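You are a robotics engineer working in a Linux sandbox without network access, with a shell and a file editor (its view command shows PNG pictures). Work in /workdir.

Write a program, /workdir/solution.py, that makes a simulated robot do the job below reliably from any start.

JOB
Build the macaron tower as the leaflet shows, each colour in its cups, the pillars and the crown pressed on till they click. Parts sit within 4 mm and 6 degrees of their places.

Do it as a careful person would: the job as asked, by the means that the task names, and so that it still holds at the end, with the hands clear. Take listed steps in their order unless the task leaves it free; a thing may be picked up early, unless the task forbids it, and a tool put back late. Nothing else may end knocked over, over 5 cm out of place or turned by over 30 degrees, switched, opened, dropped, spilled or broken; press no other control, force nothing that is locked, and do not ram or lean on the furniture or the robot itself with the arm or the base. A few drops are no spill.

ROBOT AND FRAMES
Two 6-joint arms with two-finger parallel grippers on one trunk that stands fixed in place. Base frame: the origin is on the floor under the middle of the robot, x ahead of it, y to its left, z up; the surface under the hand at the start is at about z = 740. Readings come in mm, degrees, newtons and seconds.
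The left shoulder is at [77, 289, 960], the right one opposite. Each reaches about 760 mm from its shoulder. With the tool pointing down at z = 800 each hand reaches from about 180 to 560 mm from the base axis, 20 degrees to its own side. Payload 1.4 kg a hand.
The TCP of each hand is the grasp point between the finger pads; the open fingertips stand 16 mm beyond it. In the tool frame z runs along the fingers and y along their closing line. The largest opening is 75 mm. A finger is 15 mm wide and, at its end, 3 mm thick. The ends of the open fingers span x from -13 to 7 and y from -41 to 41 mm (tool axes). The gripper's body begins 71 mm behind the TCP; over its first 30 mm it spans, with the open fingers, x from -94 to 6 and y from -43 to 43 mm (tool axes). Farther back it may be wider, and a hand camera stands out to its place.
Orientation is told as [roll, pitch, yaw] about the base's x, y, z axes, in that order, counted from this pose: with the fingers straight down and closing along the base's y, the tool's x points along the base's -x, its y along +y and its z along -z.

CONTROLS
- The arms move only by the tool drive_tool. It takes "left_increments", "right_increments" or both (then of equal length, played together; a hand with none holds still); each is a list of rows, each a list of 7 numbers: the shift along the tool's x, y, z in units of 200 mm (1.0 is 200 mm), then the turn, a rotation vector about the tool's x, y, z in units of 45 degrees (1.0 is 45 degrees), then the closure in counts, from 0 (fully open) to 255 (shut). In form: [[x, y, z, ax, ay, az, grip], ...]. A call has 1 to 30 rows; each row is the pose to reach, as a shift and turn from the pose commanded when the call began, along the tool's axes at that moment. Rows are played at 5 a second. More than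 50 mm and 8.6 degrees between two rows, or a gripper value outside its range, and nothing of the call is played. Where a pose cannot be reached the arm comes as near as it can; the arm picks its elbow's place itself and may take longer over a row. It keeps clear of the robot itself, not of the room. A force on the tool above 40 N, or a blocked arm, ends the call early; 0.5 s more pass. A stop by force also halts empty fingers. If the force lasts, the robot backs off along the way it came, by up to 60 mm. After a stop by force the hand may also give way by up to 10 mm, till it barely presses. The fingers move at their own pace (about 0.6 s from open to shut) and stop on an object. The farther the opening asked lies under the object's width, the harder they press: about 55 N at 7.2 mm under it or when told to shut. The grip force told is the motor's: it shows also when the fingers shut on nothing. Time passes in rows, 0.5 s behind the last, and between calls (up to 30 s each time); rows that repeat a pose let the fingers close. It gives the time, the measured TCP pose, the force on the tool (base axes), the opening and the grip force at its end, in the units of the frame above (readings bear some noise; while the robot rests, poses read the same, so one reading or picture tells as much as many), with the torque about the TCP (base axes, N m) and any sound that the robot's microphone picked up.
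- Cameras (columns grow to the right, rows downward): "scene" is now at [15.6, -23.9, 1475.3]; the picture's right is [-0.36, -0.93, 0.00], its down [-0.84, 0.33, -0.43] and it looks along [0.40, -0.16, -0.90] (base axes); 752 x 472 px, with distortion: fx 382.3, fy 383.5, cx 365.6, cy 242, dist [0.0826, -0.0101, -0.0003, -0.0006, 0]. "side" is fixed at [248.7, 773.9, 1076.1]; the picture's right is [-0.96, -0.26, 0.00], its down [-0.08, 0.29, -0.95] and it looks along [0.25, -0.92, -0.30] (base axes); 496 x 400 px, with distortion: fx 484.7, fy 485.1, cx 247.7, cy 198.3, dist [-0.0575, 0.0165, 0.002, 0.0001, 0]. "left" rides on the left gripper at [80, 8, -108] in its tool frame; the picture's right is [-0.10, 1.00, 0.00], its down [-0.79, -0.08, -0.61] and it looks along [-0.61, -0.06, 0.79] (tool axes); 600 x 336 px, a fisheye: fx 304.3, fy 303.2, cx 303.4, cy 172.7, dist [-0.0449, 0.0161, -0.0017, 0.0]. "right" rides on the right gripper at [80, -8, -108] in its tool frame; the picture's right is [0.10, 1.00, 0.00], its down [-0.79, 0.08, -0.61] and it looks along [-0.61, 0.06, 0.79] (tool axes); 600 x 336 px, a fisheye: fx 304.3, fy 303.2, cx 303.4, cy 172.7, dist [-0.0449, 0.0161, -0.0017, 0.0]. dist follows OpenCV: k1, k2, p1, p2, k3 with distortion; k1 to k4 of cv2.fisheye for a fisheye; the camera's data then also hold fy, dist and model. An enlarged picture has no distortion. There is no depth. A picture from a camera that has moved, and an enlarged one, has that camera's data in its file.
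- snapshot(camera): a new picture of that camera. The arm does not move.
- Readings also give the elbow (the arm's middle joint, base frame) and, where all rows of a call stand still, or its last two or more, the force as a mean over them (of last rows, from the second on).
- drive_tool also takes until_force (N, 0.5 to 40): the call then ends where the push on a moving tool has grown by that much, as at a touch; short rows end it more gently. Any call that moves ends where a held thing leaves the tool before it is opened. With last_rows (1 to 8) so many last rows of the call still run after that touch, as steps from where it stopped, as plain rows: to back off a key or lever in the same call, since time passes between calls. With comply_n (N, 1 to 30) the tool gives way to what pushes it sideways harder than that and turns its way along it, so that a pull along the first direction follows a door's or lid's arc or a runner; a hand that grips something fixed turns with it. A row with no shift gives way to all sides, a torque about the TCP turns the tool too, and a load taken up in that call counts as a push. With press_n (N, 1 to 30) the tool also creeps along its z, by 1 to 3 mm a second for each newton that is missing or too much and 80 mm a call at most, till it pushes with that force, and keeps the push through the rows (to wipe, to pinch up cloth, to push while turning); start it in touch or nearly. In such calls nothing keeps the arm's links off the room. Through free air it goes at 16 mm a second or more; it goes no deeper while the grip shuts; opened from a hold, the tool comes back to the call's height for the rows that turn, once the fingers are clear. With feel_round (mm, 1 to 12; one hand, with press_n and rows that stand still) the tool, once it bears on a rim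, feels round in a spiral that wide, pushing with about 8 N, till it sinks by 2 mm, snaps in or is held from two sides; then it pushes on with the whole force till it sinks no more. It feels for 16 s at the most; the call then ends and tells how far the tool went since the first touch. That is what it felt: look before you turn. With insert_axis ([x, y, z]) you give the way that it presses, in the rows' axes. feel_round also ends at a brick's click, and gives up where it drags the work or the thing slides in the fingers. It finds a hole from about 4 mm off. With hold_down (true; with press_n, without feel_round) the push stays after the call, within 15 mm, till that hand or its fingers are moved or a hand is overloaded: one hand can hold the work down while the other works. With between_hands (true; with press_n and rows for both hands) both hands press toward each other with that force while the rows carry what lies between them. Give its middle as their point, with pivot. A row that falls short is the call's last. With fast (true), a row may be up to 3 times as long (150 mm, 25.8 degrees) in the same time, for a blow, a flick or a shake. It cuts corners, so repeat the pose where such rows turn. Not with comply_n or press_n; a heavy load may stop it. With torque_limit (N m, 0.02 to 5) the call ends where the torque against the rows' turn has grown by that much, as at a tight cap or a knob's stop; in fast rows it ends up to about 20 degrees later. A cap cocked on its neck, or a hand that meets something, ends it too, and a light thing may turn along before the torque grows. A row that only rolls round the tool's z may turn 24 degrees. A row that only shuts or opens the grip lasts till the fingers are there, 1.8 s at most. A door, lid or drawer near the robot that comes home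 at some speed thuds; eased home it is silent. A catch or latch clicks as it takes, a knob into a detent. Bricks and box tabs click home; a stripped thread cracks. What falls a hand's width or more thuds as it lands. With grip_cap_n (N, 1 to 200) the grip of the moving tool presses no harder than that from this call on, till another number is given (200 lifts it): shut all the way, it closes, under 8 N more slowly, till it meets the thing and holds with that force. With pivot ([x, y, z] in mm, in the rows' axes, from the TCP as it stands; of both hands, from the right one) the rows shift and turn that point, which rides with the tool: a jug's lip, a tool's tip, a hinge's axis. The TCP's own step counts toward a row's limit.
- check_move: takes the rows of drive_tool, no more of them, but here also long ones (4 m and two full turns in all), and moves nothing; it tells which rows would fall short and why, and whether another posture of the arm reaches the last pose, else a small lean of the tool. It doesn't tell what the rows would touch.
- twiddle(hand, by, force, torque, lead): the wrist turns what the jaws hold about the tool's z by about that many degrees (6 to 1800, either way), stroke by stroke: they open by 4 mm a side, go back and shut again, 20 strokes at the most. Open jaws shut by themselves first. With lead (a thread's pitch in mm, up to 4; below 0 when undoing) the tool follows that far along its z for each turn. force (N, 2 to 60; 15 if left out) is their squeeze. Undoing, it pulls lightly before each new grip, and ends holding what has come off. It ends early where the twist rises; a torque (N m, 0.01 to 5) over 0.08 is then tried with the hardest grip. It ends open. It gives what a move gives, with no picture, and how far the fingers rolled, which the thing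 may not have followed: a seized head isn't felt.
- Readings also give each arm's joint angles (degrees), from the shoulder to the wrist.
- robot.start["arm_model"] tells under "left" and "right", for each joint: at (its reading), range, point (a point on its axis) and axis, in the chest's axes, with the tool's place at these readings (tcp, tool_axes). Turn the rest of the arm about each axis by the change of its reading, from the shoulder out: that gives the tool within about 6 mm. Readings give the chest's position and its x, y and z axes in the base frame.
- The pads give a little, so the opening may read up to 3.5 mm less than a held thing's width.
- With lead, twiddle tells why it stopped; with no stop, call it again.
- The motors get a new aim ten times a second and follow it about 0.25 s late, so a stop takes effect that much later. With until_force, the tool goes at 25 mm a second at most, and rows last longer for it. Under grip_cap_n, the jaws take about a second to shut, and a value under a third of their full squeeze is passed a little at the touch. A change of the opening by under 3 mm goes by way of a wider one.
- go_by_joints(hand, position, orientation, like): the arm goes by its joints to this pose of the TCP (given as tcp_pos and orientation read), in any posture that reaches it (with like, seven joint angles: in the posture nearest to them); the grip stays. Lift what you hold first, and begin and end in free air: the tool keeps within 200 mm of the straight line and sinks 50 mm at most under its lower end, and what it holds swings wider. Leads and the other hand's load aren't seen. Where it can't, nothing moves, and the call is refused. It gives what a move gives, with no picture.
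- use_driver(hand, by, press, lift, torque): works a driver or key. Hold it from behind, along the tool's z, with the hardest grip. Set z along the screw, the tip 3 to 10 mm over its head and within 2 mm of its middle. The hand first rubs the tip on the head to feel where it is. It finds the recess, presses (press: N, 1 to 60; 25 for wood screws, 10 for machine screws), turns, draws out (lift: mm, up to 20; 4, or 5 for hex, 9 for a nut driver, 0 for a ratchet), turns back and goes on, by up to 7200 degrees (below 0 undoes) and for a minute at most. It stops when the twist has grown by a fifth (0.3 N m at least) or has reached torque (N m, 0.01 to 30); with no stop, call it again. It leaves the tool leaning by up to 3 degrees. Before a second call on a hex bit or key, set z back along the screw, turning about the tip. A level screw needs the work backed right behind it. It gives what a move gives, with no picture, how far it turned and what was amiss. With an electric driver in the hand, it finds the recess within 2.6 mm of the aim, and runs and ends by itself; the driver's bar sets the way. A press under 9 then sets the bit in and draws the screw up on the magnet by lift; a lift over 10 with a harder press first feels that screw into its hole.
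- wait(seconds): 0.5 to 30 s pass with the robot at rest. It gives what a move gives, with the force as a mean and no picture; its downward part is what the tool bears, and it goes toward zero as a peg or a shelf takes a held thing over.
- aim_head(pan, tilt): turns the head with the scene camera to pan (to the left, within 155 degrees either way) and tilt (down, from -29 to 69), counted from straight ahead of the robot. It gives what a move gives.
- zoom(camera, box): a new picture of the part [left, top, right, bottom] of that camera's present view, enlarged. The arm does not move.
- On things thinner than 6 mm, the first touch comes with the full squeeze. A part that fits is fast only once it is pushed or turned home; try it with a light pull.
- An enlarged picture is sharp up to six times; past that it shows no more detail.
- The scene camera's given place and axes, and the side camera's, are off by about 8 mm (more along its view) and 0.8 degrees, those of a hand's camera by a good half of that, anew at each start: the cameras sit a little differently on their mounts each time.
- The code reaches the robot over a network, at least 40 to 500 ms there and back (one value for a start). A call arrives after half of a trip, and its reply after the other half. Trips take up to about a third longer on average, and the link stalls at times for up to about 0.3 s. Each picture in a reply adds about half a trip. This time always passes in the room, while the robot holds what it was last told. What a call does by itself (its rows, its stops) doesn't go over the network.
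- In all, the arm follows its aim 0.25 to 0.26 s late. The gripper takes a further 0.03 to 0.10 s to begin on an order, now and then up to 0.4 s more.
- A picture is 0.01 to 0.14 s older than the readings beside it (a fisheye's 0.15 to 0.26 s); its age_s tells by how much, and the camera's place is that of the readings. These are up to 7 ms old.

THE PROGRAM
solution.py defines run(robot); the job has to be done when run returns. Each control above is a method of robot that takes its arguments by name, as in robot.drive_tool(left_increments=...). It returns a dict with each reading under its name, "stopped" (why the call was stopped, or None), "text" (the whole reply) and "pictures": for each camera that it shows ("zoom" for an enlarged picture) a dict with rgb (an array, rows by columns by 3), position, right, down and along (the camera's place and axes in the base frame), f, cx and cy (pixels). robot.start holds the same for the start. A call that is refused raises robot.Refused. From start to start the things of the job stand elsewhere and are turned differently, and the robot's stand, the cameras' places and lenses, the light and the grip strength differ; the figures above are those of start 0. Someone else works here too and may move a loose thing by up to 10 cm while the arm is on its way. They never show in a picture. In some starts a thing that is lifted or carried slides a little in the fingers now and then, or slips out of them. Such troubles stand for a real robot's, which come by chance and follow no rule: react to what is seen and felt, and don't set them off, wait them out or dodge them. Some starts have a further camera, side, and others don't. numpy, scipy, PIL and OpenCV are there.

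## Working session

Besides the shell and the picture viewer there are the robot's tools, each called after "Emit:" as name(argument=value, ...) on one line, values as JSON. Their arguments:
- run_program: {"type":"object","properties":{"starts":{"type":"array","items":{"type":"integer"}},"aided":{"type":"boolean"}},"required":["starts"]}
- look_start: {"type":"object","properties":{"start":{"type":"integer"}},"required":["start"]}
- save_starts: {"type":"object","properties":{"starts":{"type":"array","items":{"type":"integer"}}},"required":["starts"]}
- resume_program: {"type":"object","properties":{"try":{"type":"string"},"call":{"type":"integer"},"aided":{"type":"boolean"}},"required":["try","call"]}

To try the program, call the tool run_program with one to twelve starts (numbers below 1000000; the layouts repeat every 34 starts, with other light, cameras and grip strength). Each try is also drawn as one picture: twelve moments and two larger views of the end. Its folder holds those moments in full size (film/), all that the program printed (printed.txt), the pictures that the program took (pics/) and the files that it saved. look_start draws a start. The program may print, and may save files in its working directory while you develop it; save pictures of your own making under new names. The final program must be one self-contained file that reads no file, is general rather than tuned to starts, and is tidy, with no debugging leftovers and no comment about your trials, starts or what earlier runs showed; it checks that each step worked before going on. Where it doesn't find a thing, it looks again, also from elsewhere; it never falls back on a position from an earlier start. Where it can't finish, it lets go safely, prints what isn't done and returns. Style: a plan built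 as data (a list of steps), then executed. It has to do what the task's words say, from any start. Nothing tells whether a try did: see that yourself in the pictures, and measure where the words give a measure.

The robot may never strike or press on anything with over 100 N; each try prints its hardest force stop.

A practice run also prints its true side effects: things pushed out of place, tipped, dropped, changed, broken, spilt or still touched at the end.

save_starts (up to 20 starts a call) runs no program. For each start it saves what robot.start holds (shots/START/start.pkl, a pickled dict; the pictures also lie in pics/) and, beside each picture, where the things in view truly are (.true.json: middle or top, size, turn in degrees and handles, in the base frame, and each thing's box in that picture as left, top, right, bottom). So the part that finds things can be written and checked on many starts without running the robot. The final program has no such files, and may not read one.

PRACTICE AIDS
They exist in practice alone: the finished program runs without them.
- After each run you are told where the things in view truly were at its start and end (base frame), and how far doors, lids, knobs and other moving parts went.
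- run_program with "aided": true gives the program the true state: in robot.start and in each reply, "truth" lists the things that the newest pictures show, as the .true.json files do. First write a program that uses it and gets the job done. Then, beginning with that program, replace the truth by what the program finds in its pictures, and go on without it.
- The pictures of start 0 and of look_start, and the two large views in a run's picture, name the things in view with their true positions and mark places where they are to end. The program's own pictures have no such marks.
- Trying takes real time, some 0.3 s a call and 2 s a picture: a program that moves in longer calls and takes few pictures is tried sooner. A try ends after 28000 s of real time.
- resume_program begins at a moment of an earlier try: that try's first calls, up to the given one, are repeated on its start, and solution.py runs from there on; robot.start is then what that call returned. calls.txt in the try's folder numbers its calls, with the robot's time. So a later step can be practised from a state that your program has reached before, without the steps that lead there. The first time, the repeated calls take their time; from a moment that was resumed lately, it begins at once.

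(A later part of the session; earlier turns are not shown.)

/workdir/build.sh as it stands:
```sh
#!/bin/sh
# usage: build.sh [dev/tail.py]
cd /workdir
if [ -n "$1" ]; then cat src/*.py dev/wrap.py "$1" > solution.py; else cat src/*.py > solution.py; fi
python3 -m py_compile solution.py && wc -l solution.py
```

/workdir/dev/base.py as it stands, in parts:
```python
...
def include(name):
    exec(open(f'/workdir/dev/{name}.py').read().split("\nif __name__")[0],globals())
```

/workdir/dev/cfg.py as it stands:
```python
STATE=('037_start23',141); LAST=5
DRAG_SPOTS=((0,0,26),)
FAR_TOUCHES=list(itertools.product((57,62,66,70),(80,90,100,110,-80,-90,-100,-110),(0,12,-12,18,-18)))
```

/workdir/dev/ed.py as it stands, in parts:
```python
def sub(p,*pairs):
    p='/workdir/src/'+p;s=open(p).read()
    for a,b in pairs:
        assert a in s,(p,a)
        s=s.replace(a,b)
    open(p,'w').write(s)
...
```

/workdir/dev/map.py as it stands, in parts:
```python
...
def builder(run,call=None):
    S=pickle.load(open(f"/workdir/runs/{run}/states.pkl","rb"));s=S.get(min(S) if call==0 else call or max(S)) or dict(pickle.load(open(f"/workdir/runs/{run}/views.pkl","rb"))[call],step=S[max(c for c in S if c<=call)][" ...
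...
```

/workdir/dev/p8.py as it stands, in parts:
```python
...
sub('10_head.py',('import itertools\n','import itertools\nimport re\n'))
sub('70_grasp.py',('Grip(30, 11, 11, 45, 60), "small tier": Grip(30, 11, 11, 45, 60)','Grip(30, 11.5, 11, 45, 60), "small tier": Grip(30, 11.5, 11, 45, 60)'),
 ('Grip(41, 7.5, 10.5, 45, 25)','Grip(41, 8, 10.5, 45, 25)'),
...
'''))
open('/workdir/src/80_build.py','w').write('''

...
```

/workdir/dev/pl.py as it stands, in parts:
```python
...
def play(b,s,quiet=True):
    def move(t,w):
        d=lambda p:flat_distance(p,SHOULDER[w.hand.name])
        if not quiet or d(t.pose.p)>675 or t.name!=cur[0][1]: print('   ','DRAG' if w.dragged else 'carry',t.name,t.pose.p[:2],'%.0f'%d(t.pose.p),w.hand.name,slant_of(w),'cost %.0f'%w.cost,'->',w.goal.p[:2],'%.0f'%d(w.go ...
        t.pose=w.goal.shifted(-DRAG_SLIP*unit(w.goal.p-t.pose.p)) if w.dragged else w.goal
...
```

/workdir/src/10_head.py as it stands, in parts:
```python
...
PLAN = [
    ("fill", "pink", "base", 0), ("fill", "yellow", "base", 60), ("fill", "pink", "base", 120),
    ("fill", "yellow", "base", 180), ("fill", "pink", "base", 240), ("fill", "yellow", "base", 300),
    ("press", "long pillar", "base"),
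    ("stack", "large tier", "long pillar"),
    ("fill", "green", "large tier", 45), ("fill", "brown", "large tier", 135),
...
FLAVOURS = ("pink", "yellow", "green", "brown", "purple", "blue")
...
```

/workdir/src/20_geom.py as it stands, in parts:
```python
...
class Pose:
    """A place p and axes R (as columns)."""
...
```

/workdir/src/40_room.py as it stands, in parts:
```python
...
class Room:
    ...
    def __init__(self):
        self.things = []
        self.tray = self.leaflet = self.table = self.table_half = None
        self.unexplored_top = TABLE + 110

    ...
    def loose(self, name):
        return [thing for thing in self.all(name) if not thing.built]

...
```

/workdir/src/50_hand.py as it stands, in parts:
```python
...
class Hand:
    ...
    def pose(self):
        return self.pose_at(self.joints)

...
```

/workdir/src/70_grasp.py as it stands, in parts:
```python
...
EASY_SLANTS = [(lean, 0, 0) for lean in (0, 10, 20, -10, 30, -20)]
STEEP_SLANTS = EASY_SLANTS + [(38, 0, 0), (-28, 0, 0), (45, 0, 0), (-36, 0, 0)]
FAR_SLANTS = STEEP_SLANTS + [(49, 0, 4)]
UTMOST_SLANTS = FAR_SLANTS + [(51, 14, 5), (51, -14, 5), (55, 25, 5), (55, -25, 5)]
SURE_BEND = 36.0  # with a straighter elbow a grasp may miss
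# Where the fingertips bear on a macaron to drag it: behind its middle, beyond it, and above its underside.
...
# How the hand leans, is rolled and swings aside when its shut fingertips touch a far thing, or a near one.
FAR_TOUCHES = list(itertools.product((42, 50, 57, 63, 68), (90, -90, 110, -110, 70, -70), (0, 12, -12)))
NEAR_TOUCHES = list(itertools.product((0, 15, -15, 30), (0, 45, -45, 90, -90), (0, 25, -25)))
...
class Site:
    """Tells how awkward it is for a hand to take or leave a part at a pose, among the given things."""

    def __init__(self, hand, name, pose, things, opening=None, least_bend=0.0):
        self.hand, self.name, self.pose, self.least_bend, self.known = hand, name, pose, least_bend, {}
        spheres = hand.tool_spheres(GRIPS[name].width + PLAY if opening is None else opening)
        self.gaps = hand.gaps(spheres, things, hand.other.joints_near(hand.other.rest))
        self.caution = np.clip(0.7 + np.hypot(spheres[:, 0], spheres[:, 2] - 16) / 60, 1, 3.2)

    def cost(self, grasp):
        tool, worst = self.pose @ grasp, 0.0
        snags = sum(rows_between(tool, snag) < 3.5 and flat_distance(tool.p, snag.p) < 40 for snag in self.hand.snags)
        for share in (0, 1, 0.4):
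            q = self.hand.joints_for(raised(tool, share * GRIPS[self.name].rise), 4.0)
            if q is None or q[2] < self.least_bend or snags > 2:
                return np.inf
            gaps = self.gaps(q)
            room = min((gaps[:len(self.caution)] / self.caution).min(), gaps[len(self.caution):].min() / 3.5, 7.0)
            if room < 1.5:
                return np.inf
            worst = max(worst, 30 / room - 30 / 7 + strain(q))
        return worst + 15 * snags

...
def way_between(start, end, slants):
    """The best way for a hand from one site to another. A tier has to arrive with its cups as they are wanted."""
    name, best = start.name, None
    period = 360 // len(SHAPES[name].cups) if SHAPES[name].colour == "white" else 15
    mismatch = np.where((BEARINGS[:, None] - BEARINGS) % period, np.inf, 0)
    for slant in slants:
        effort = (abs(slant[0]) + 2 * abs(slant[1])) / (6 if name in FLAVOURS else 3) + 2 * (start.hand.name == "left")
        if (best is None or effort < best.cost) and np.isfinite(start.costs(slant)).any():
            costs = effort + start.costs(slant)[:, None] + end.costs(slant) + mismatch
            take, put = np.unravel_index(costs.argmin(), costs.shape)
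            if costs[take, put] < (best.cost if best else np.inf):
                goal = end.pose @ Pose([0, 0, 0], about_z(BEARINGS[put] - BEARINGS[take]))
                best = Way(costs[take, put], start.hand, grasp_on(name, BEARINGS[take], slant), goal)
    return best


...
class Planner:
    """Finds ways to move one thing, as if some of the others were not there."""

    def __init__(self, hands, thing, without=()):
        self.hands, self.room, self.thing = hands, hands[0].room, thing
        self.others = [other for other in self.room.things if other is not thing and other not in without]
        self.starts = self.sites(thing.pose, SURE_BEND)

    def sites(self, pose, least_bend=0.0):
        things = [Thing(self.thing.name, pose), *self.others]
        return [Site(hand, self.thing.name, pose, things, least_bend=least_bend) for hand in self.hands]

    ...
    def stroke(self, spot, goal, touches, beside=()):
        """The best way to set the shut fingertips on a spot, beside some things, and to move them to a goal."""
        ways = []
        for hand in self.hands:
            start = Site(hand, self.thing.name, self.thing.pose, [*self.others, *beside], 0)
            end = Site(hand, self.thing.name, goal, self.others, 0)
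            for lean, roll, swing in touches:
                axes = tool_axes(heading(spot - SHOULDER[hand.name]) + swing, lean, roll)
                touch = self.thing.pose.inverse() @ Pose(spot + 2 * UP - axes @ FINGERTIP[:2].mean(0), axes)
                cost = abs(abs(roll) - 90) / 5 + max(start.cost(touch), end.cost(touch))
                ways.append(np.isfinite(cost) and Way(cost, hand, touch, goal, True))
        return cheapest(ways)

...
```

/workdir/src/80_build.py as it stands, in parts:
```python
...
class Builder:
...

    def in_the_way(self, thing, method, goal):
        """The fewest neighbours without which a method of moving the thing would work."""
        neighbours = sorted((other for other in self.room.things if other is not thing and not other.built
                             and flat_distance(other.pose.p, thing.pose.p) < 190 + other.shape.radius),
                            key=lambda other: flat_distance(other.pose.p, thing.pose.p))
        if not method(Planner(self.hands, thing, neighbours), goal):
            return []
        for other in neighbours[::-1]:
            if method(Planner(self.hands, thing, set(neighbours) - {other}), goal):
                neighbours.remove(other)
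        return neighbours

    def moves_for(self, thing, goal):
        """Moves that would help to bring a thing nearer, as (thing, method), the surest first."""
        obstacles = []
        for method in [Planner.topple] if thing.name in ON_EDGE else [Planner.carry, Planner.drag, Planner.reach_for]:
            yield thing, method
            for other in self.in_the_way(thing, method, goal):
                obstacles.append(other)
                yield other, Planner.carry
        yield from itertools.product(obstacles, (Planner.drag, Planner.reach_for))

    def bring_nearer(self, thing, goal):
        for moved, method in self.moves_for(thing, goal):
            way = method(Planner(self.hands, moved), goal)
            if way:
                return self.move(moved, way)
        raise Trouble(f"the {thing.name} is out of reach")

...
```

Emit:
resume_program(try="037_start23", call=141, aided=true)

```text
start 23: the program ran to its end; ended at 2245 s after 903 calls; force stops 0; side effects: none; picture: runs/038_start23/film.png
truly, at the start (base frame, mm): tower base middle [375.0, -214.0, 762.0], turned 172.0 degrees; large tier middle [401.0, -583.0, 751.0], turned -91.0 degrees; small tier middle [587.0, -649.0, 751.0], turned -173.0 degrees; pink display macaron middle [547.0, -131.0, 753.0], turned -134.0 degrees; yellow display macaron middle [484.0, 134.0, 757.0], turned -169.0 degrees; pink display macaron middle [593.0, 211.0, 753.0], turned 48.0 degrees; yellow display macaron middle [355.0, 60.0, 757.0], turned -153.0 degrees; pink display macaron middle [734.0, -33.0, 753.0], turned -38.0 degrees; yellow display macaron middle [734.0, 116.0, 753.0], turned -123.0 degrees; green display macaron middle [634.0, 63.0, 757.0],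 turned 16.0 degrees; brown display macaron middle [550.0, 124.0, 757.0], turned -18.0 degrees; green display macaron middle [634.0, 133.0, 757.0], turned -95.0 degrees; brown display macaron middle [310.0, 202.0, 753.0], turned 14.0 degrees; purple display macaron middle [400.0, 200.0, 753.0], turned -96.0 degrees; purple display macaron middle [503.0, -38.0, 757.0], turned -33.0 degrees; purple display macaron middle [534.0, -237.0, 753.0], turned -14.0 degrees
truly, at the end (base frame, mm): tower base middle [375.0, -214.0, 762.0], turned 172.0 degrees; large tier middle [401.0, -583.0, 751.0], turned -91.0 degrees; small tier middle [587.0, -649.0, 751.0], turned -173.0 degrees; pink display macaron middle [401.0, -277.0, 771.0], turned 111.0 degrees; yellow display macaron middle [350.0, -152.0, 771.0], turned 152.0 degrees; pink display macaron middle [417.0, -161.0, 771.0], turned 8.0 degrees; yellow display macaron middle [441.0, -224.0, 771.0], turned 170.0 degrees; pink display macaron middle [739.0, 5.0, 753.0], turned -47.0 degrees; yellow display macaron middle [734.0, 116.0, 753.0], turned -123.0 degrees; green display macaron middle [381.0, -7.0, 757.0], turned -2.0 degrees; brown display macaron middle [550.0, 124.0, 757.0], turned -18.0 degrees; green display macaron middle [634.0, 133.0, 757.0], turned -95.0 degrees; brown display macaron middle [310.0, 202.0, 753.0], turned 14.0 degrees; purple display macaron middle [400.0, 200.0, 753.0], turned -96.0 degrees; purple display macaron middle [503.0, -38.0, 757.0], turned -33.0 degrees; purple display macaron middle [534.0, -237.0, 753.0], turned -14.0 degrees
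EXC Trouble('the pink is out of reach')
calls 904 wall 2694 in robot 2411
```

```bash
cd /workdir; grep -E "STEP|DRAG|dragged|TROUBLE|take" runs/038_start23/notes.txt | cut -c1-200 | head -40; sed -n 1,30p runs/038_start23/notes.txt | cut -c1-160
```

```text
[0] STEP 4 ('fill', 'pink', 'base', 240) t 317.8
[0]  DRAG pink [739.3 -25.8 738.3] right lean 66 cost 16.2 -> [717.   -8.7 738.3]
[9]   dragged to [738.1 -25.4 741.2]
[9]  DRAG pink [738.1 -25.4 741.2] right lean 66 cost 12.2 -> [715.9  -8.4 741.2]
[18]   dragged to [737.7 -26.1 742. ]
[18]  DRAG pink [737.7 -26.1 742. ] right lean 66 cost 11.5 -> [717.9  -6.3 742. ]
[27]   dragged to [736.3 -26.2 741.7]
[27]  DRAG pink [736.3 -26.2 741.7] right lean 66 cost 11.2 -> [714.1  -9.1 741.7]
[36]   dragged to [737.2 -26.1 741.9]
[36]  DRAG pink [737.2 -26.1 741.9] right lean 66 cost 11.4 -> [717.4  -6.3 741.9]
[45]   dragged to [736.5 -25.8 741.6]
[45]  DRAG pink [736.5 -25.8 741.6] right lean 66 cost 11.3 -> [716.7  -6.  741.6]
[54]   dragged to [737.2 -26.2 742.1]
[54]  DRAG pink [737.2 -26.2 742.1] right lean 66 cost 11.0 -> [717.4  -6.4 742.1]
[63]   dragged to [735.2 -26.5 741.4]
[63]  DRAG pink [735.2 -26.5 741.4] right lean 66 cost 11.1 -> [713.   -9.4 741.4]
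[72]   dragged to [735.1 -26.3 741.6]
[72]  DRAG pink [735.1 -26.3 741.6] right lean 66 cost 10.9 -> [712.9  -9.2 741.6]
[81]   dragged to [737.6 -26.4 741.6]
[81]  DRAG pink [737.6 -26.4 741.6] right lean 66 cost 11.8 -> [717.8  -6.6 741.6]
[90]   dragged to [738.  -26.5 741.5]
[90]  DRAG pink [738.  -26.5 741.5] right lean 66 cost 11.7 -> [715.8  -9.4 741.5]
[99]   dragged to [738.  -27.9 741.6]
[99]  DRAG pink [738.  -27.9 741.6] right lean 66 cost 11.4 -> [715.7 -10.9 741.6]
[108]   dragged to [736.5 -26.5 741.8]
[108]  DRAG pink [736.5 -26.5 741.8] right lean 62 cost 13.2 -> [719.4  -4.3 741.8]
[117]   dragged to [736.2 -25.4 741.8]
[117]  DRAG pink [736.2 -25.4 741.8] right lean 66 cost 11.1 -> [713.9  -8.3 741.8]
[126]   dragged to [736.4 -25.4 741.6]
[126]  DRAG pink [736.4 -25.4 741.6] right lean 66 cost 11.3 -> [714.1  -8.4 741.6]
[135]   dragged to [734.8 -24.7 741.5]
[135]  DRAG pink [734.8 -24.7 741.5] right lean 66 cost 11.1 -> [712.6  -7.6 741.5]
[144]   dragged to [734.4 -25.1 741.7]
[144]  DRAG pink [734.4 -25.1 741.7] right lean 66 cost 10.8 -> [714.6  -5.3 741.7]
[153]   dragged to [733.5 -24.2 741.6]
[153]  DRAG pink [733.5 -24.2 741.6] right lean 66 cost 10.8 -> [711.3  -7.2 741.6]
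[162]   dragged to [734.7 -24.5 741.7]
[162]  DRAG pink [734.7 -24.5 741.7] right lean 66 cost 10.9 -> [714.9  -4.7 741.7]
[171]   dragged to [733.  -23.4 741.7]
[171]  DRAG pink [733.  -23.4 741.7] right lean 62 cost 9.4 -> [710.8  -6.4 741.7]
[0] STEP 4 ('fill', 'pink', 'base', 240) t 317.8
[0]  DRAG pink [739.3 -25.8 738.3] right lean 66 cost 16.2 -> [717.   -8.7 738.3]
[1]   jaw 0 [-0.3  0.8 -0.2]
[3]   located pink [-3.7 -0.1  1.9 -0.3]
[5]   settled 0 [-0.5 -0.  -0. ]
[6]   touch [ 1.8  2.2  6.7  0.5 -0.8 -0.1] F [ 1.2  0.2 -0.3]
[7]   touch [-0.7 -0.   0.1 -0.  -0.1 -0.1] F [ 0.7  1.2 -1.2]
[9]   located pink [15.2 -9.3  1.   1.7]
[9]   dragged to [738.1 -25.4 741.2]
[9]  DRAG pink [738.1 -25.4 741.2] right lean 66 cost 12.2 -> [715.9  -8.4 741.2]
[10]   jaw 0 [ 0.5 -0.2  0.6]
[12]   located pink [ 0.5 -3.9 -0.8  0.3]
[14]   settled 0 [ 0.  -0.4 -0.6]
[15]   touch [ 4.1  1.6  5.2  0.6 -1.9  0.1] F [-4.6 -2.5  3.2]
[16]   touch [ 0.5  1.   2.4 -0.  -0.4 -0. ] F [ 4.2  2.9 -2.4]
[18]   located pink [11.7 -6.5  1.6  0.6]
[18]   dragged to [737.7 -26.1 742. ]
[18]  DRAG pink [737.7 -26.1 742. ] right lean 66 cost 11.5 -> [717.9  -6.3 742. ]
[19]   jaw 0 [-1.2  0.3 -2.6]
[21]   located pink [-0.4 -3.5 -1.4  0.1]
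[23]   settled 0 [ 0.3 -0.4 -0.8]
[24]   touch [ 3.   0.9  5.7  0.7 -1.2 -0.2] F [-5.1 -2.5  2.6]
[25]   touch [ 0.6  1.7  2.3  0.2 -0.5  0.1] F [ 2.3  0.8 -0.5]
[27]   located pink [10.4 -7.9  1.1  0.1]
[27]   dragged to [736.3 -26.2 741.7]
[27]  DRAG pink [736.3 -26.2 741.7] right lean 66 cost 11.2 -> [714.1  -9.1 741.7]
[28]   jaw 0 [-0.4 -0.1 -0.8]
[30]   located pink [ 0.7 -3.3 -1.2  0.6]
[32]   settled 0 [0.6 0.3 1.2]
[33]   touch [ 2.   1.1  6.1  0.2 -0.4 -0.2] F [-1.  -0.5  2. ]
```

```bash
cd /workdir && : > dev/cfg.py && cat dev/ed.py && cd dev && cat > x.py <<'E'
from ed import *
sub('70_grasp','''STEEP_SLANTS = EASY_SLANTS + [(38, 0, 0), (-28, 0, 0), (45, 0, 0), (-36, 0, 0)]''','''STEEP_SLANTS = EASY_SLANTS + [(38, 0, 0), (-28, 0, 0), (45, 0, 0), (-36, 0, 0), (-28, 0, -4)]''')
sub('70_grasp','''SURE_BEND = 36.0  # with''','''LEAST_ROOMS = (1.5, 0.3)  # how much room the fingertips need: as a rule, and where nothing else will do
SURE_BEND = 36.0  # with''')
sub('70_grasp','''    def __init__(self, hand, name, pose, things, opening=None, least_bend=0.0):
        self.hand, self.name, self.pose, self.least_bend, self.known = hand, name, pose, least_bend, {}
''','''    def __init__(self, hand, name, pose, things, least_room, least_bend=0.0, opening=None):
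        self.hand, self.name, self.pose, self.known = hand, name, pose, {}
        self.least_room, self.least_bend = least_room, least_bend
''')
sub('70_grasp','if room < 1.5:','if room < self.least_room:')
sub('70_grasp','''        effort = (abs(slant[0]) + 2 * abs(slant[1])) / (6 if name in FLAVOURS else 3) + 2 * (start.hand.name == "left")''','''        effort = np.abs(slant) @ [1, 2, 3] / (6 if name in FLAVOURS else 3) + 2 * (start.hand.name == "left")''')
sub('70_grasp','''    def __init__(self, hands, thing, without=()):
        self.hands, self.room, self.thing = hands, hands[0].room, thing
''','''    def __init__(self, hands, thing, least_room=LEAST_ROOMS[0], without=()):
        self.hands, self.room, self.thing, self.least_room = hands, hands[0].room, thing, least_room
''')
sub('70_grasp','''[Site(hand, self.thing.name, pose, things, least_bend=least_bend) for hand in self.hands]''','''[Site(hand, self.thing.name, pose, things, self.least_room, least_bend) for hand in self.hands]''')
sub('70_grasp','''self.thing.pose, [*self.others, *beside], 0)''','''self.thing.pose, [*self.others, *beside], self.least_room, opening=0)''')
sub('70_grasp','''goal, self.others, 0)''','''goal, self.others, self.least_room, opening=0)''')
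sub('80_build','''    def in_the_way(self, thing, method, goal):''','''    def in_the_way(self, thing, method, goal, least_room):''')
sub('80_build','''Planner(self.hands, thing, neighbours)''','''Planner(self.hands, thing, least_room, neighbours)''')
sub('80_build','''Planner(self.hands, thing, set(neighbours) - {other})''','''Planner(self.hands, thing, least_room, set(neighbours) - {other})''')
sub('80_build','''    def moves_for(self, thing, goal):''','''    def moves_for(self, thing, goal, least_room):''')
sub('80_build','''self.in_the_way(thing, method, goal):''','''self.in_the_way(thing, method, goal, least_room):''')
sub('80_build','''        for moved, method in self.moves_for(thing, goal):
            way = method(Planner(self.hands, moved), goal)
            if way:
                return self.move(moved, way)
''','''        for least_room in LEAST_ROOMS:
            for moved, method in self.moves_for(thing, goal, least_room):
                way = method(Planner(self.hands, moved, least_room), goal)
                if way:
                    return self.move(moved, way)
''')
E
python3 x.py && cd .. && ./build.sh && cd dev && cat base.py | cut -c1-200 && (timeout 500 python3 pl.py 037_start23:141 > a.txt 2>&1 & timeout 500 python3 pl.py 037_start14:0 037_start14 > b.txt 2>&1; wait; cat a.txt b.txt)
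```

```text
def sub(p,*pairs):
    p='/workdir/src/'+p;s=open(p).read()
    for a,b in pairs:
        assert a in s,(p,a)
        s=s.replace(a,b)
    open(p,'w').write(s)
def cut(p,a,b,new):
    p='/workdir/src/'+p;s=open(p).read();i=s.index(a);j=s.index(b,i+1) if b else len(s);open(p,'w').write(s[:i]+new+s[j:])Traceback (most recent call last):
  File "/workdir/dev/x.py", line 2, in <module>
    sub('70_grasp','''STEEP_SLANTS = EASY_SLANTS + [(38, 0, 0), (-28, 0, 0), (45, 0, 0), (-36, 0, 0)]''','''STEEP_SLANTS = EASY_SLANTS + [(38, 0, 0), (-28, 0, 0), (45, 0, 0), (-36, 0, 0), (-28, 0, -4)]''')
    ~~~^^^^^^^^^^^^^^^^^^^^^^^^^^^^^^^^^^^^^^^^^^^^^^^^^^^^^^^^^^^^^^^^^^^^^^^^^^^^^^^^^^^^^^^^^^^^^^^^^^^^^^^^^^^^^^^^^^^^^^^^^^^^^^^^^^^^^^^^^^^^^^^^^^^^^^^^^^^^^^^^^^^^^^^^^^^^^^^^^^^^^^^^^^^^^^^^^^^^^^
  File "/workdir/dev/ed.py", line 3, in sub
    p='/workdir/src/'+p;s=open(p).read()
                          ~~~~^^^
FileNotFoundError: [Errno 2] No such file or directory: '/workdir/src/70_grasp'
```

```bash
cd /workdir/dev && sed -i '1a _sub=sub\ndef sub(p,a,b): _sub(p+".py",(a,b))' x.py && python3 x.py && cd .. && ./build.sh && cd dev && cat base.py | cut -c1-200 && (timeout 500 python3 pl.py 037_start23:141 > a.txt 2>&1 & timeout 500 python3 pl.py 037_start14:0 037_start14 > b.txt 2>&1; wait; cat a.txt b.txt)
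```

```text
2094 solution.py
import glob,pickle,json,sys
exec("".join(open(f).read() for f in sorted(glob.glob("/workdir/src/*.py"))+["/workdir/dev/wrap.py"]))
def outline_of(view,n,p):
    P=pieces_of(n,p);pts,N,o,vis,sh,r=trace_edges(view,P,[],2.0);return p.local(pts[vis|sh]),N[vis|sh]
np.set_printoptions(precision=2,suppress=True,linewidth=200)
def load(run): return pickle.load(open(f'/workdir/runs/{run}/log.pkl','rb'))
def truth(s):
    T={}
    for f in glob.glob(f'/workdir/shots/{s%34}/pics/*.true.json'):
        for t in json.load(open(f))['things']: T[(t['name'],tuple(t['centre']))]=t
    return [(n.replace(' display macaron','').replace('tower ',''),Pose([*c[:2],t['foot_top_z'][0]],about_z(t['yaw']))) for (n,c),t in T.items()]
def readpose(l,h): return Pose(l[h+'_tcp_pos'],Rotation.from_euler('xyz',l[h+'_orientation'],degrees=True).as_matrix()@TOOL_DOWN)
def pic(e): return list(e['r']['pictures'].values())[0]
def draw(view,items,im=None):
    im=view.rgb[...,::-1].astype('u1').copy() if im is None else im
    for n,p in items:
        P,N=outline_of(view,n,p)
        for u in view.project(p.at(P)):
            if abs(u).max()<3000: cv2.circle(im,(int(u[0]*8),int(u[1]*8)),7,(0,0,255),-1,cv2.LINE_AA,3)
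    return im
def include(name):
    exec(open(f'/workdir/dev/{name}.py').read().split("\nif __name__")[0],globals())
037_start23:141
    carry green [640.  56.] 629 left lean 38 tilt 0 cost 10 -> [383.  -8.] 446
    DRAG pink [739. -26.] 733 right lean 57 tilt -52 cost 58 -> [736.   2.] 740
    DRAG pink [737. -10.] 745 left lean 68 tilt 68 cost 10 -> [726.  16.] 724
    DRAG pink [731.   5.] 733 left lean 68 tilt 61 cost 10 -> [709.  22.] 706
    DRAG pink [718.  15.] 718 left lean 63 tilt 63 cost 9 -> [704.  39.] 695
    DRAG pink [710.  28.] 705 left lean 57 tilt 57 cost 3 -> [700.  54.] 685
    DRAG pink [704.  43.] 694 left lean 57 tilt 57 cost 2 -> [701.  71.] 680
    DRAG pink [702.  59.] 686 left lean 50 tilt 50 cost 2 -> [698.  87.] 673
    DRAG pink [700.  75.] 678 left lean 57 tilt 57 cost 2 -> [700. 103.] 670
    DRAG yellow [740. 108.] 707 left lean 57 tilt 52 cost 12 -> [716. 122.] 680
    DRAG yellow [726. 116.] 691 left lean 57 tilt 52 cost 20 -> [700. 127.] 663
    carry yellow [712. 122.] 675 left lean 49 tilt 0 cost 16 -> [383.  76.] 393
    158 s
037_start14:0
    carry long pillar [ 173. -270.] 117 right lean 28 tilt 0 cost 21 -> [ 271. -428.] 247
    27 s
037_start14
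    12 s
```

```bash
cd /workdir/dev && cat > z5.py <<'E'
exec(open('/workdir/dev/base.py').read());include('pl')
run,call,name=sys.argv[1],int(sys.argv[2]),sys.argv[3]
for xy in sys.argv[4:]:
    b,s=builder(run,call); t=max(b.room.loose(name),key=lambda t:t.pose.p[0]); t.pose=Pose([*eval(xy),t.pose.p[2]]); t0=time.time()
    full=list(PLAN); last=max(i for i,st in enumerate(PLAN) if st[1]==name); del PLAN[last+1:]
    print(xy); ok=play(b,s); PLAN[:]=full; print('  =>',ok,'%.0f s'%(time.time()-t0),flush=True)
E
(timeout 570 python3 z5.py 037_start23 141 pink 741,-29 741,-41 745,-20 > a.txt 2>&1 & (timeout 200 python3 z5.py 037_start14 0 "long pillar" 170,-270 167,-270 164,-270; timeout 360 python3 z5.py 037_start23 141 pink 736,-50 745,-35 ) > b.txt 2>&1; wait; cat a.txt b.txt | cut -c1-120)
```

```text
741,-29
    carry green [640.  56.] 629 left lean 38 tilt 0 cost 10 -> [383.  -8.] 446
    DRAG pink [741. -29.] 733 right lean 63 tilt -63 cost 44 -> [741.  -1.] 744
    DRAG pink [741. -13.] 749 left lean 68 tilt 68 cost 14 -> [721. -33.] 740
    DRAG pink [730. -24.] 724 right lean 63 tilt -63 cost 16 -> [716.  -0.] 721
    DRAG pink [722. -10.] 731 left lean 68 tilt 68 cost 12 -> [705.  12.] 706
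    DRAG pink [712.   2.] 717 left lean 63 tilt 63 cost 10 -> [701.  28.] 696
    DRAG pink [706.  17.] 705 left lean 57 tilt 57 cost 2 -> [702.  45.] 691
    DRAG pink [704.  33.] 697 left lean 57 tilt 57 cost 2 -> [700.  61.] 683
    DRAG pink [702.  49.] 689 left lean 57 tilt 57 cost 2 -> [698.  77.] 676
    DRAG pink [700.  65.] 682 left lean 50 tilt 50 cost 2 -> [700.  93.] 672
    carry brown [556. 120.] 527 left lean 10 tilt 0 cost 8 -> [383.  76.] 393
    carry pink [700.  81.] 676 left lean 49 tilt 0 cost 18 -> [ 523. -148.] 644
  => True 164 s
741,-41
    carry green [640.  56.] 629 left lean 38 tilt 0 cost 10 -> [383.  -8.] 446
    DRAG pink [741. -41.] 729 right lean 57 tilt -52 cost 60 -> [737. -13.] 736
    DRAG pink [739. -25.] 732 right lean 57 tilt -52 cost 88 -> [732.   2.] 736
    DRAG pink [735. -10.] 742 left lean 68 tilt 68 cost 11 -> [718.  13.] 718
    DRAG pink [725.   3.] 728 left lean 68 tilt 68 cost 12 -> [708.  25.] 704
    DRAG pink [715.  16.] 714 left lean 63 tilt 63 cost 9 -> [698.  38.] 690
    DRAG pink [706.  28.] 700 left lean 57 tilt 57 cost 2 -> [702.  56.] 687
    DRAG pink [703.  44.] 692 left lean 57 tilt 57 cost 2 -> [700.  72.] 679
    DRAG pink [701.  60.] 685 left lean 50 tilt 50 cost 2 -> [698.  88.] 672
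    carry brown [556. 120.] 527 left lean 10 tilt 0 cost 8 -> [383.  76.] 393
    carry pink [699.  76.] 677 left lean 49 tilt 0 cost 18 -> [ 523. -148.] 644
  => True 194 s
745,-20
   FAIL ('fill', 'pink', 'base', 240) the pink is out of reach
  => False 53 s
170,-270
    carry long pillar [ 170. -270.] 114 right lean 28 tilt 0 cost 26 -> [ 271. -428.] 247
  => True 11 s
167,-270
   FAIL ('press', 'long pillar', 'base') the long pillar is out of reach
  => False 12 s
164,-270
   FAIL ('press', 'long pillar', 'base') the long pillar is out of reach
  => False 12 s
736,-50
    DRAG pink [736. -50.] 721 right lean 57 tilt -57 cost 18 -> [729. -23.] 724
    DRAG pink [732. -35.] 722 right lean 57 tilt -57 cost 17 -> [721.  -9.] 722
    DRAG pink [726. -20.] 722 right lean 57 tilt -57 cost 19 -> [706.   0.] 712
    DRAG pink [714.  -8.] 716 right lean 57 tilt -52 cost 18 -> [704.  17.] 718
    DRAG pink [708.   6.] 717 right lean 57 tilt -52 cost 10 -> [701.  33.] 723
    DRAG pink [704.  22.] 702 left lean 50 tilt 50 cost 10 -> [701.  50.] 688
    DRAG pink [702.  38.] 694 left lean 50 tilt -50 cost 9 -> [698.  65.] 680
    DRAG pink [700.  54.] 686 left lean 42 tilt 39 cost 9 -> [700.  82.] 676
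    DRAG pink [700.  70.] 680 left lean 42 tilt 42 cost 4 -> [700.  98.] 671
    carry green [640.  56.] 629 left lean 38 tilt 0 cost 10 -> [383.  -8.] 446
    DRAG yellow [740. 108.] 707 left lean 57 tilt 52 cost 12 -> [720. 128.] 682
    DRAG yellow [729. 120.] 693 left lean 57 tilt 52 cost 20 -> [705. 134.] 666
    DRAG yellow [715. 128.] 677 left lean 57 tilt -57 cost 5 -> [689. 138.] 650
    carry yellow [700. 134.] 661 left lean 51 tilt -11 cost 29 -> [383.  76.] 393
  => True 86 s
745,-35
   FAIL ('fill', 'pink', 'base', 240) the pink is out of reach
  => False 57 s
```

```bash
cd /workdir/dev && cat > x.py <<'E'
from ed import *
sub('70_grasp.py',('''(42, 50, 57, 63, 68), (90, -90, 110, -110, 70, -70), (0, 12, -12)))''','''(42, 50, 57, 62, 66, 70), (90, -90, 100, -100, 110, -110, 70, -70), (0, 9, -9, 15, -15)))'''))
E
python3 x.py; (timeout 570 python3 z5.py 037_start23 141 pink 745,-20 > a.txt 2>&1 & timeout 570 python3 z5.py 037_start23 141 pink  745,-35  > b.txt 2>&1; wait; cat a.txt b.txt | cut -c1-120)
```

```text
745,-20
   FAIL ('fill', 'pink', 'base', 240) the pink is out of reach
  => False 145 s
745,-35
    carry green [640.  56.] 629 left lean 38 tilt 0 cost 10 -> [383.  -8.] 446
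    DRAG pink [745. -35.] 734 right lean 62 tilt -56 cost 79 -> [731. -11.] 731
    DRAG pink [737. -21.] 732 right lean 66 tilt -64 cost 20 -> [723.   3.] 729
    DRAG pink [729.  -7.] 736 left lean 66 tilt 66 cost 9 -> [707.  10.] 709
    DRAG pink [716.   2.] 721 left lean 62 tilt 62 cost 7 -> [706.  28.] 700
    DRAG pink [710.  17.] 709 left lean 57 tilt 57 cost 4 -> [699.  43.] 689
    DRAG pink [704.  32.] 698 left lean 57 tilt 57 cost 2 -> [700.  60.] 684
    DRAG pink [702.  48.] 690 left lean 57 tilt 57 cost 2 -> [698.  76.] 677
    DRAG pink [700.  64.] 682 left lean 50 tilt 50 cost 2 -> [700.  92.] 673
    carry brown [556. 120.] 527 left lean 10 tilt 0 cost 8 -> [383.  76.] 393
    carry pink [700.  80.] 677 left lean 49 tilt 0 cost 18 -> [ 523. -148.] 644
  => True 295 s
```

```bash
cd /workdir && echo "STATE=('037_start23',141); LAST=6" > dev/cfg.py && ./build.sh dev/full.py && grep -m1 STEP runs/037_start14/notes.txt
```

```text
2209 solution.py
[48] STEP 0 ('fill', 'pink', 'base', 0) t 110.3
```

Emit:
resume_program(try="037_start23", call=141, aided=true)

```text
start 23: the program ran to its end; ended at 1041 s after 304 calls; force stops 0; side effects: none; picture: runs/039_start23/film.png
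truly, at the start (base frame, mm): tower base middle [375.0, -214.0, 762.0], turned 172.0 degrees; large tier middle [401.0, -583.0, 751.0], turned -91.0 degrees; small tier middle [587.0, -649.0, 751.0], turned -173.0 degrees; pink display macaron middle [547.0, -131.0, 753.0], turned -134.0 degrees; yellow display macaron middle [484.0, 134.0, 757.0], turned -169.0 degrees; pink display macaron middle [593.0, 211.0, 753.0], turned 48.0 degrees; yellow display macaron middle [355.0, 60.0, 757.0], turned -153.0 degrees; pink display macaron middle [734.0, -33.0, 753.0], turned -38.0 degrees; yellow display macaron middle [734.0, 116.0, 753.0], turned -123.0 degrees; green display macaron middle [634.0, 63.0, 757.0], turned 16.0 degrees; brown display macaron middle [550.0, 124.0, 757.0], turned -18.0 degrees; green display macaron middle [634.0, 133.0, 757.0], turned -95.0 degrees; brown display macaron middle [310.0, 202.0, 753.0], turned 14.0 degrees; purple display macaron middle [400.0, 200.0, 753.0], turned -96.0 degrees; purple display macaron middle [503.0, -38.0, 757.0], turned -33.0 degrees; purple display macaron middle [534.0, -237.0, 753.0], turned -14.0 degrees
truly, at the end (base frame, mm): tower base middle [375.0, -214.0, 762.0], turned 172.0 degrees; large tier middle [401.0, -583.0, 751.0], turned -91.0 degrees; small tier middle [587.0, -649.0, 751.0], turned -173.0 degrees; pink display macaron middle [401.0, -277.0, 771.0], turned 111.0 degrees; yellow display macaron middle [350.0, -152.0, 771.0], turned 152.0 degrees; pink display macaron middle [417.0, -161.0, 771.0], turned 8.0 degrees; yellow display macaron middle [441.0, -224.0, 771.0], turned 170.0 degrees; pink display macaron middle [307.0, -205.0, 771.0], turned -179.0 degrees; yellow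 display macaron middle [332.0, -268.0, 771.0], turned 102.0 degrees; green display macaron middle [379.0, -6.0, 757.0], turned 1.0 degrees; brown display macaron middle [374.0, 81.0, 757.0], turned -134.0 degrees; green display macaron middle [634.0, 133.0, 757.0], turned -95.0 degrees; brown display macaron middle [310.0, 202.0, 753.0], turned 14.0 degrees; purple display macaron middle [400.0, 200.0, 753.0], turned -96.0 degrees; purple display macaron middle [503.0, -38.0, 757.0], turned -33.0 degrees; purple display macaron middle [534.0, -237.0, 753.0], turned -14.0 degrees
EXC StopIteration('missing {}')
calls 305 wall 1005 in robot 843
```

```bash
cd /workdir; grep -E "STEP|DRAG|dragged|TROUBLE|take|SHORT|>>" runs/039_start23/notes.txt | cut -c1-170 | head -50; echo "STATE=('037_start14',48); LAST=1" > dev/cfg.py && ./build.sh dev/full.py
```

```text
[0] STEP 4 ('fill', 'pink', 'base', 240) t 317.8
[0]  take green [640.   56.3 742.4] left lean 38 cost 10.3 -> [383.  -8. 744.]
[5]   SHORT [ 4.5 -3.5 14.9]
[13]   SHORT [-9.6  9.5 -7.8]
[19]  DRAG pink [739.3 -25.8 738.3] right lean 66 cost 20.4 -> [728.5   0.1 738.3]
[34]   dragged to [727.2 -12.7 741.4]
[34]  DRAG pink [727.2 -12.7 741.4] right lean 66 cost 19.2 -> [710.1   9.5 741.4]
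[43]   dragged to [716.4   0.2 742.4]
[43]  DRAG pink [716.4   0.2 742.4] left lean 62 cost 5.5 -> [705.7  26.1 742.4]
[51]   !! TROUBLE in follow : something holds the left hand back
[54]  DRAG pink [722.1  -8.3 738.1] right lean 62 cost 15.1 -> [705.   13.9 738.1]
[66]   dragged to [705.4  19.5 742.4]
[66]  DRAG pink [705.4  19.5 742.4] right lean 62 cost 4.9 -> [701.7  47.3 742.4]
[75]   dragged to [715.8  43.1 743.2]
[75]  DRAG pink [715.8  43.1 743.2] left lean 57 cost 3.7 -> [698.7  65.3 743.2]
[88]   dragged to [709.6  48.3 738.1]
[88]  DRAG pink [709.6  48.3 738.1] left lean 57 cost 2.8 -> [698.9  74.2 738.1]
[97]   dragged to [706.5  66.6 737.9]
[97]  DRAG pink [706.5  66.6 737.9] left lean 57 cost 2.9 -> [699.3  93.6 737.9]
[106]   dragged to [707.5  89.1 737.8]
[106]  DRAG pink [707.5  89.1 737.8] left lean 50 cost 5.6 -> [687.7 108.9 737.8]
[118]   dragged to [693.6 101.6 734.1]
[118]  take brown [555.6 119.5 743.9] left lean 10 cost 8.2 -> [383.  76. 744.]
[141]  take pink [693.6 101.6 734.1] left lean 49 cost 20.4 -> [ 551. -148.  740.]
[164]  take pink [ 551.9 -148.2  740. ] right lean 0 cost 1.3 -> [ 309.3 -207.5  762. ]
[194] STEP 5 ('fill', 'yellow', 'base', 300) t 771.9
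[194]  DRAG yellow [740.2 108.2 737.4] left lean 57 cost 12.0 -> [715.9 122.2 737.4]
[210]   dragged to [753.1 105.5 735.4]
[210]  DRAG yellow [753.1 105.5 735.4] left lean 57 cost 15.2 -> [727.2 116.2 735.4]
[213]   SHORT [ -5.1   3.  -18.5]
[216]   >> {} stops so far: 1 stopped in row 3 (left hand): the arm was blocked; the commanded pose is now the measured one at [769.1  99.1 833.8] F [-1.1  1.1  2.1]
[216]   !! TROUBLE in follow : something holds the left hand back
[217]   >> {} stops so far: 1 at [760.6 101.4 798.1] F [ 0.   0.  -1.9]
[218]   >> {} stops so far: 1 at [768.3  99.4 876.9] F [ 2.9 -1.2 -1.5]
[219]   >> {} stops so far: 1 at [766.3 100.2 863.5] F [ 0.3 -0.3  0.6]
[219]   !! TROUBLE in follow : something holds the left hand back
[219]  DRAG yellow [760.6 103.1 733.1] left lean 57 cost 48.5 -> [757.  130.9 733.1]
[220]   >> {'grip_cap_n': 25} stops so far: 1 at [768.2 100.  864.6] F [-0.3  0.4  2.2]
[221]   >> {} stops so far: 1 at [743.8  96.6 796.9] F [ 2.8 -1.1 -1.8]
[221]   SHORT [ -6.2   2.9 -16.7]
[222]   !! TROUBLE in drag : the yellow has been moved
[223]   >> {} stops so far: 1 at [739.4  97.2 788.7] F [-4.8  1.5  2.2]
[224]   >> {} stops so far: 1 at [741.   95.5 833.2] F [ 9.  -2.3 -1.9]
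[224]  DRAG yellow [737.8 105.4 733.6] left lean 57 cost 16.2 -> [711.9 116.1 733.6]
[225]   >> {'grip_cap_n': 25} stops so far: 1 at [737.6  96.4 822.5] F [-1.9  0.6  1.2]
[226]   >> {} stops so far: 1 at [720.  103.4 818.6] F [ 7.7 -1.3 -2. ]
[227]   >> {} stops so far: 1 at [744.7 101.  798.4] F [1.7 0.4 0. ]
[227]   SHORT [ -4.5   0.1 -13.2]
[229]   >> {} stops so far: 1 at [738.1  99.4 758.5] F [ 3.6 -1.  -2.2]
[230]   >> {} stops so far: 1 at [742.9  98.2 765.7] F [-3.1  1.   3.2]
2209 solution.py
```

Emit:
resume_program(try="037_start14", call=48, aided=true)

```text
start 14: the program ran to its end; ended at 195 s after 36 calls; force stops 0; side effects: none; picture: runs/040_start14/film.png
truly, at the start (base frame, mm): tower base middle [317.0, -274.0, 762.0], turned -92.0 degrees; large tier middle [225.0, -527.0, 751.0], turned -80.0 degrees; small tier middle [434.0, -693.0, 751.0], turned 167.0 degrees; pink display macaron middle [197.0, 207.0, 753.0], turned 173.0 degrees; yellow display macaron middle [210.0, -17.0, 757.0], turned 89.0 degrees; pink display macaron middle [265.0, 227.0, 753.0], turned 30.0 degrees; yellow display macaron middle [388.0, -115.0, 753.0], turned 116.0 degrees; pink display macaron middle [535.0, 115.0, 755.0], turned -102.0 degrees; yellow display macaron middle [548.0, 210.0, 753.0], turned -1.0 degrees; green display macaron middle [311.0, 66.0, 757.0], turned -162.0 degrees; brown display macaron middle [493.0, 51.0, 757.0], turned 172.0 degrees; green display macaron middle [401.0, 218.0, 753.0], turned 24.0 degrees; brown display macaron middle [232.0, -124.0, 753.0], turned 83.0 degrees; purple display macaron middle [383.0, -1.0, 757.0], turned -65.0 degrees; purple display macaron middle [290.0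, -28.0, 757.0], turned 52.0 degrees; purple display macaron middle [308.0, -122.0, 753.0], turned -43.0 degrees
truly, at the end (base frame, mm): tower base middle [317.0, -274.0, 762.0], turned -92.0 degrees; large tier middle [225.0, -527.0, 751.0], turned -80.0 degrees; small tier middle [434.0, -693.0, 751.0], turned 167.0 degrees; pink display macaron middle [197.0, 207.0, 753.0], turned 173.0 degrees; yellow display macaron middle [210.0, -17.0, 757.0], turned 89.0 degrees; pink display macaron middle [316.0, -342.0, 771.0], turned -77.0 degrees; yellow display macaron middle [388.0, -115.0, 753.0], turned 116.0 degrees; pink display macaron middle [535.0, 115.0, 755.0], turned -102.0 degrees; yellow display macaron middle [548.0, 210.0, 753.0], turned -1.0 degrees; green display macaron middle [311.0, 66.0, 757.0], turned -162.0 degrees; brown display macaron middle [493.0, 51.0, 757.0], turned 172.0 degrees; green display macaron middle [401.0, 218.0, 753.0], turned 24.0 degrees; brown display macaron middle [232.0, -124.0, 753.0], turned 83.0 degrees; purple display macaron middle [383.0, -1.0, 757.0], turned -65.0 degrees; purple display macaron middle [290.0, -28.0, 757.0], turned 52.0 degrees; purple display macaron middle [308.0, -122.0, 753.0], turned -43.0 degrees
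EXC StopIteration('missing {}')
calls 37 wall 102 in robot 98
```

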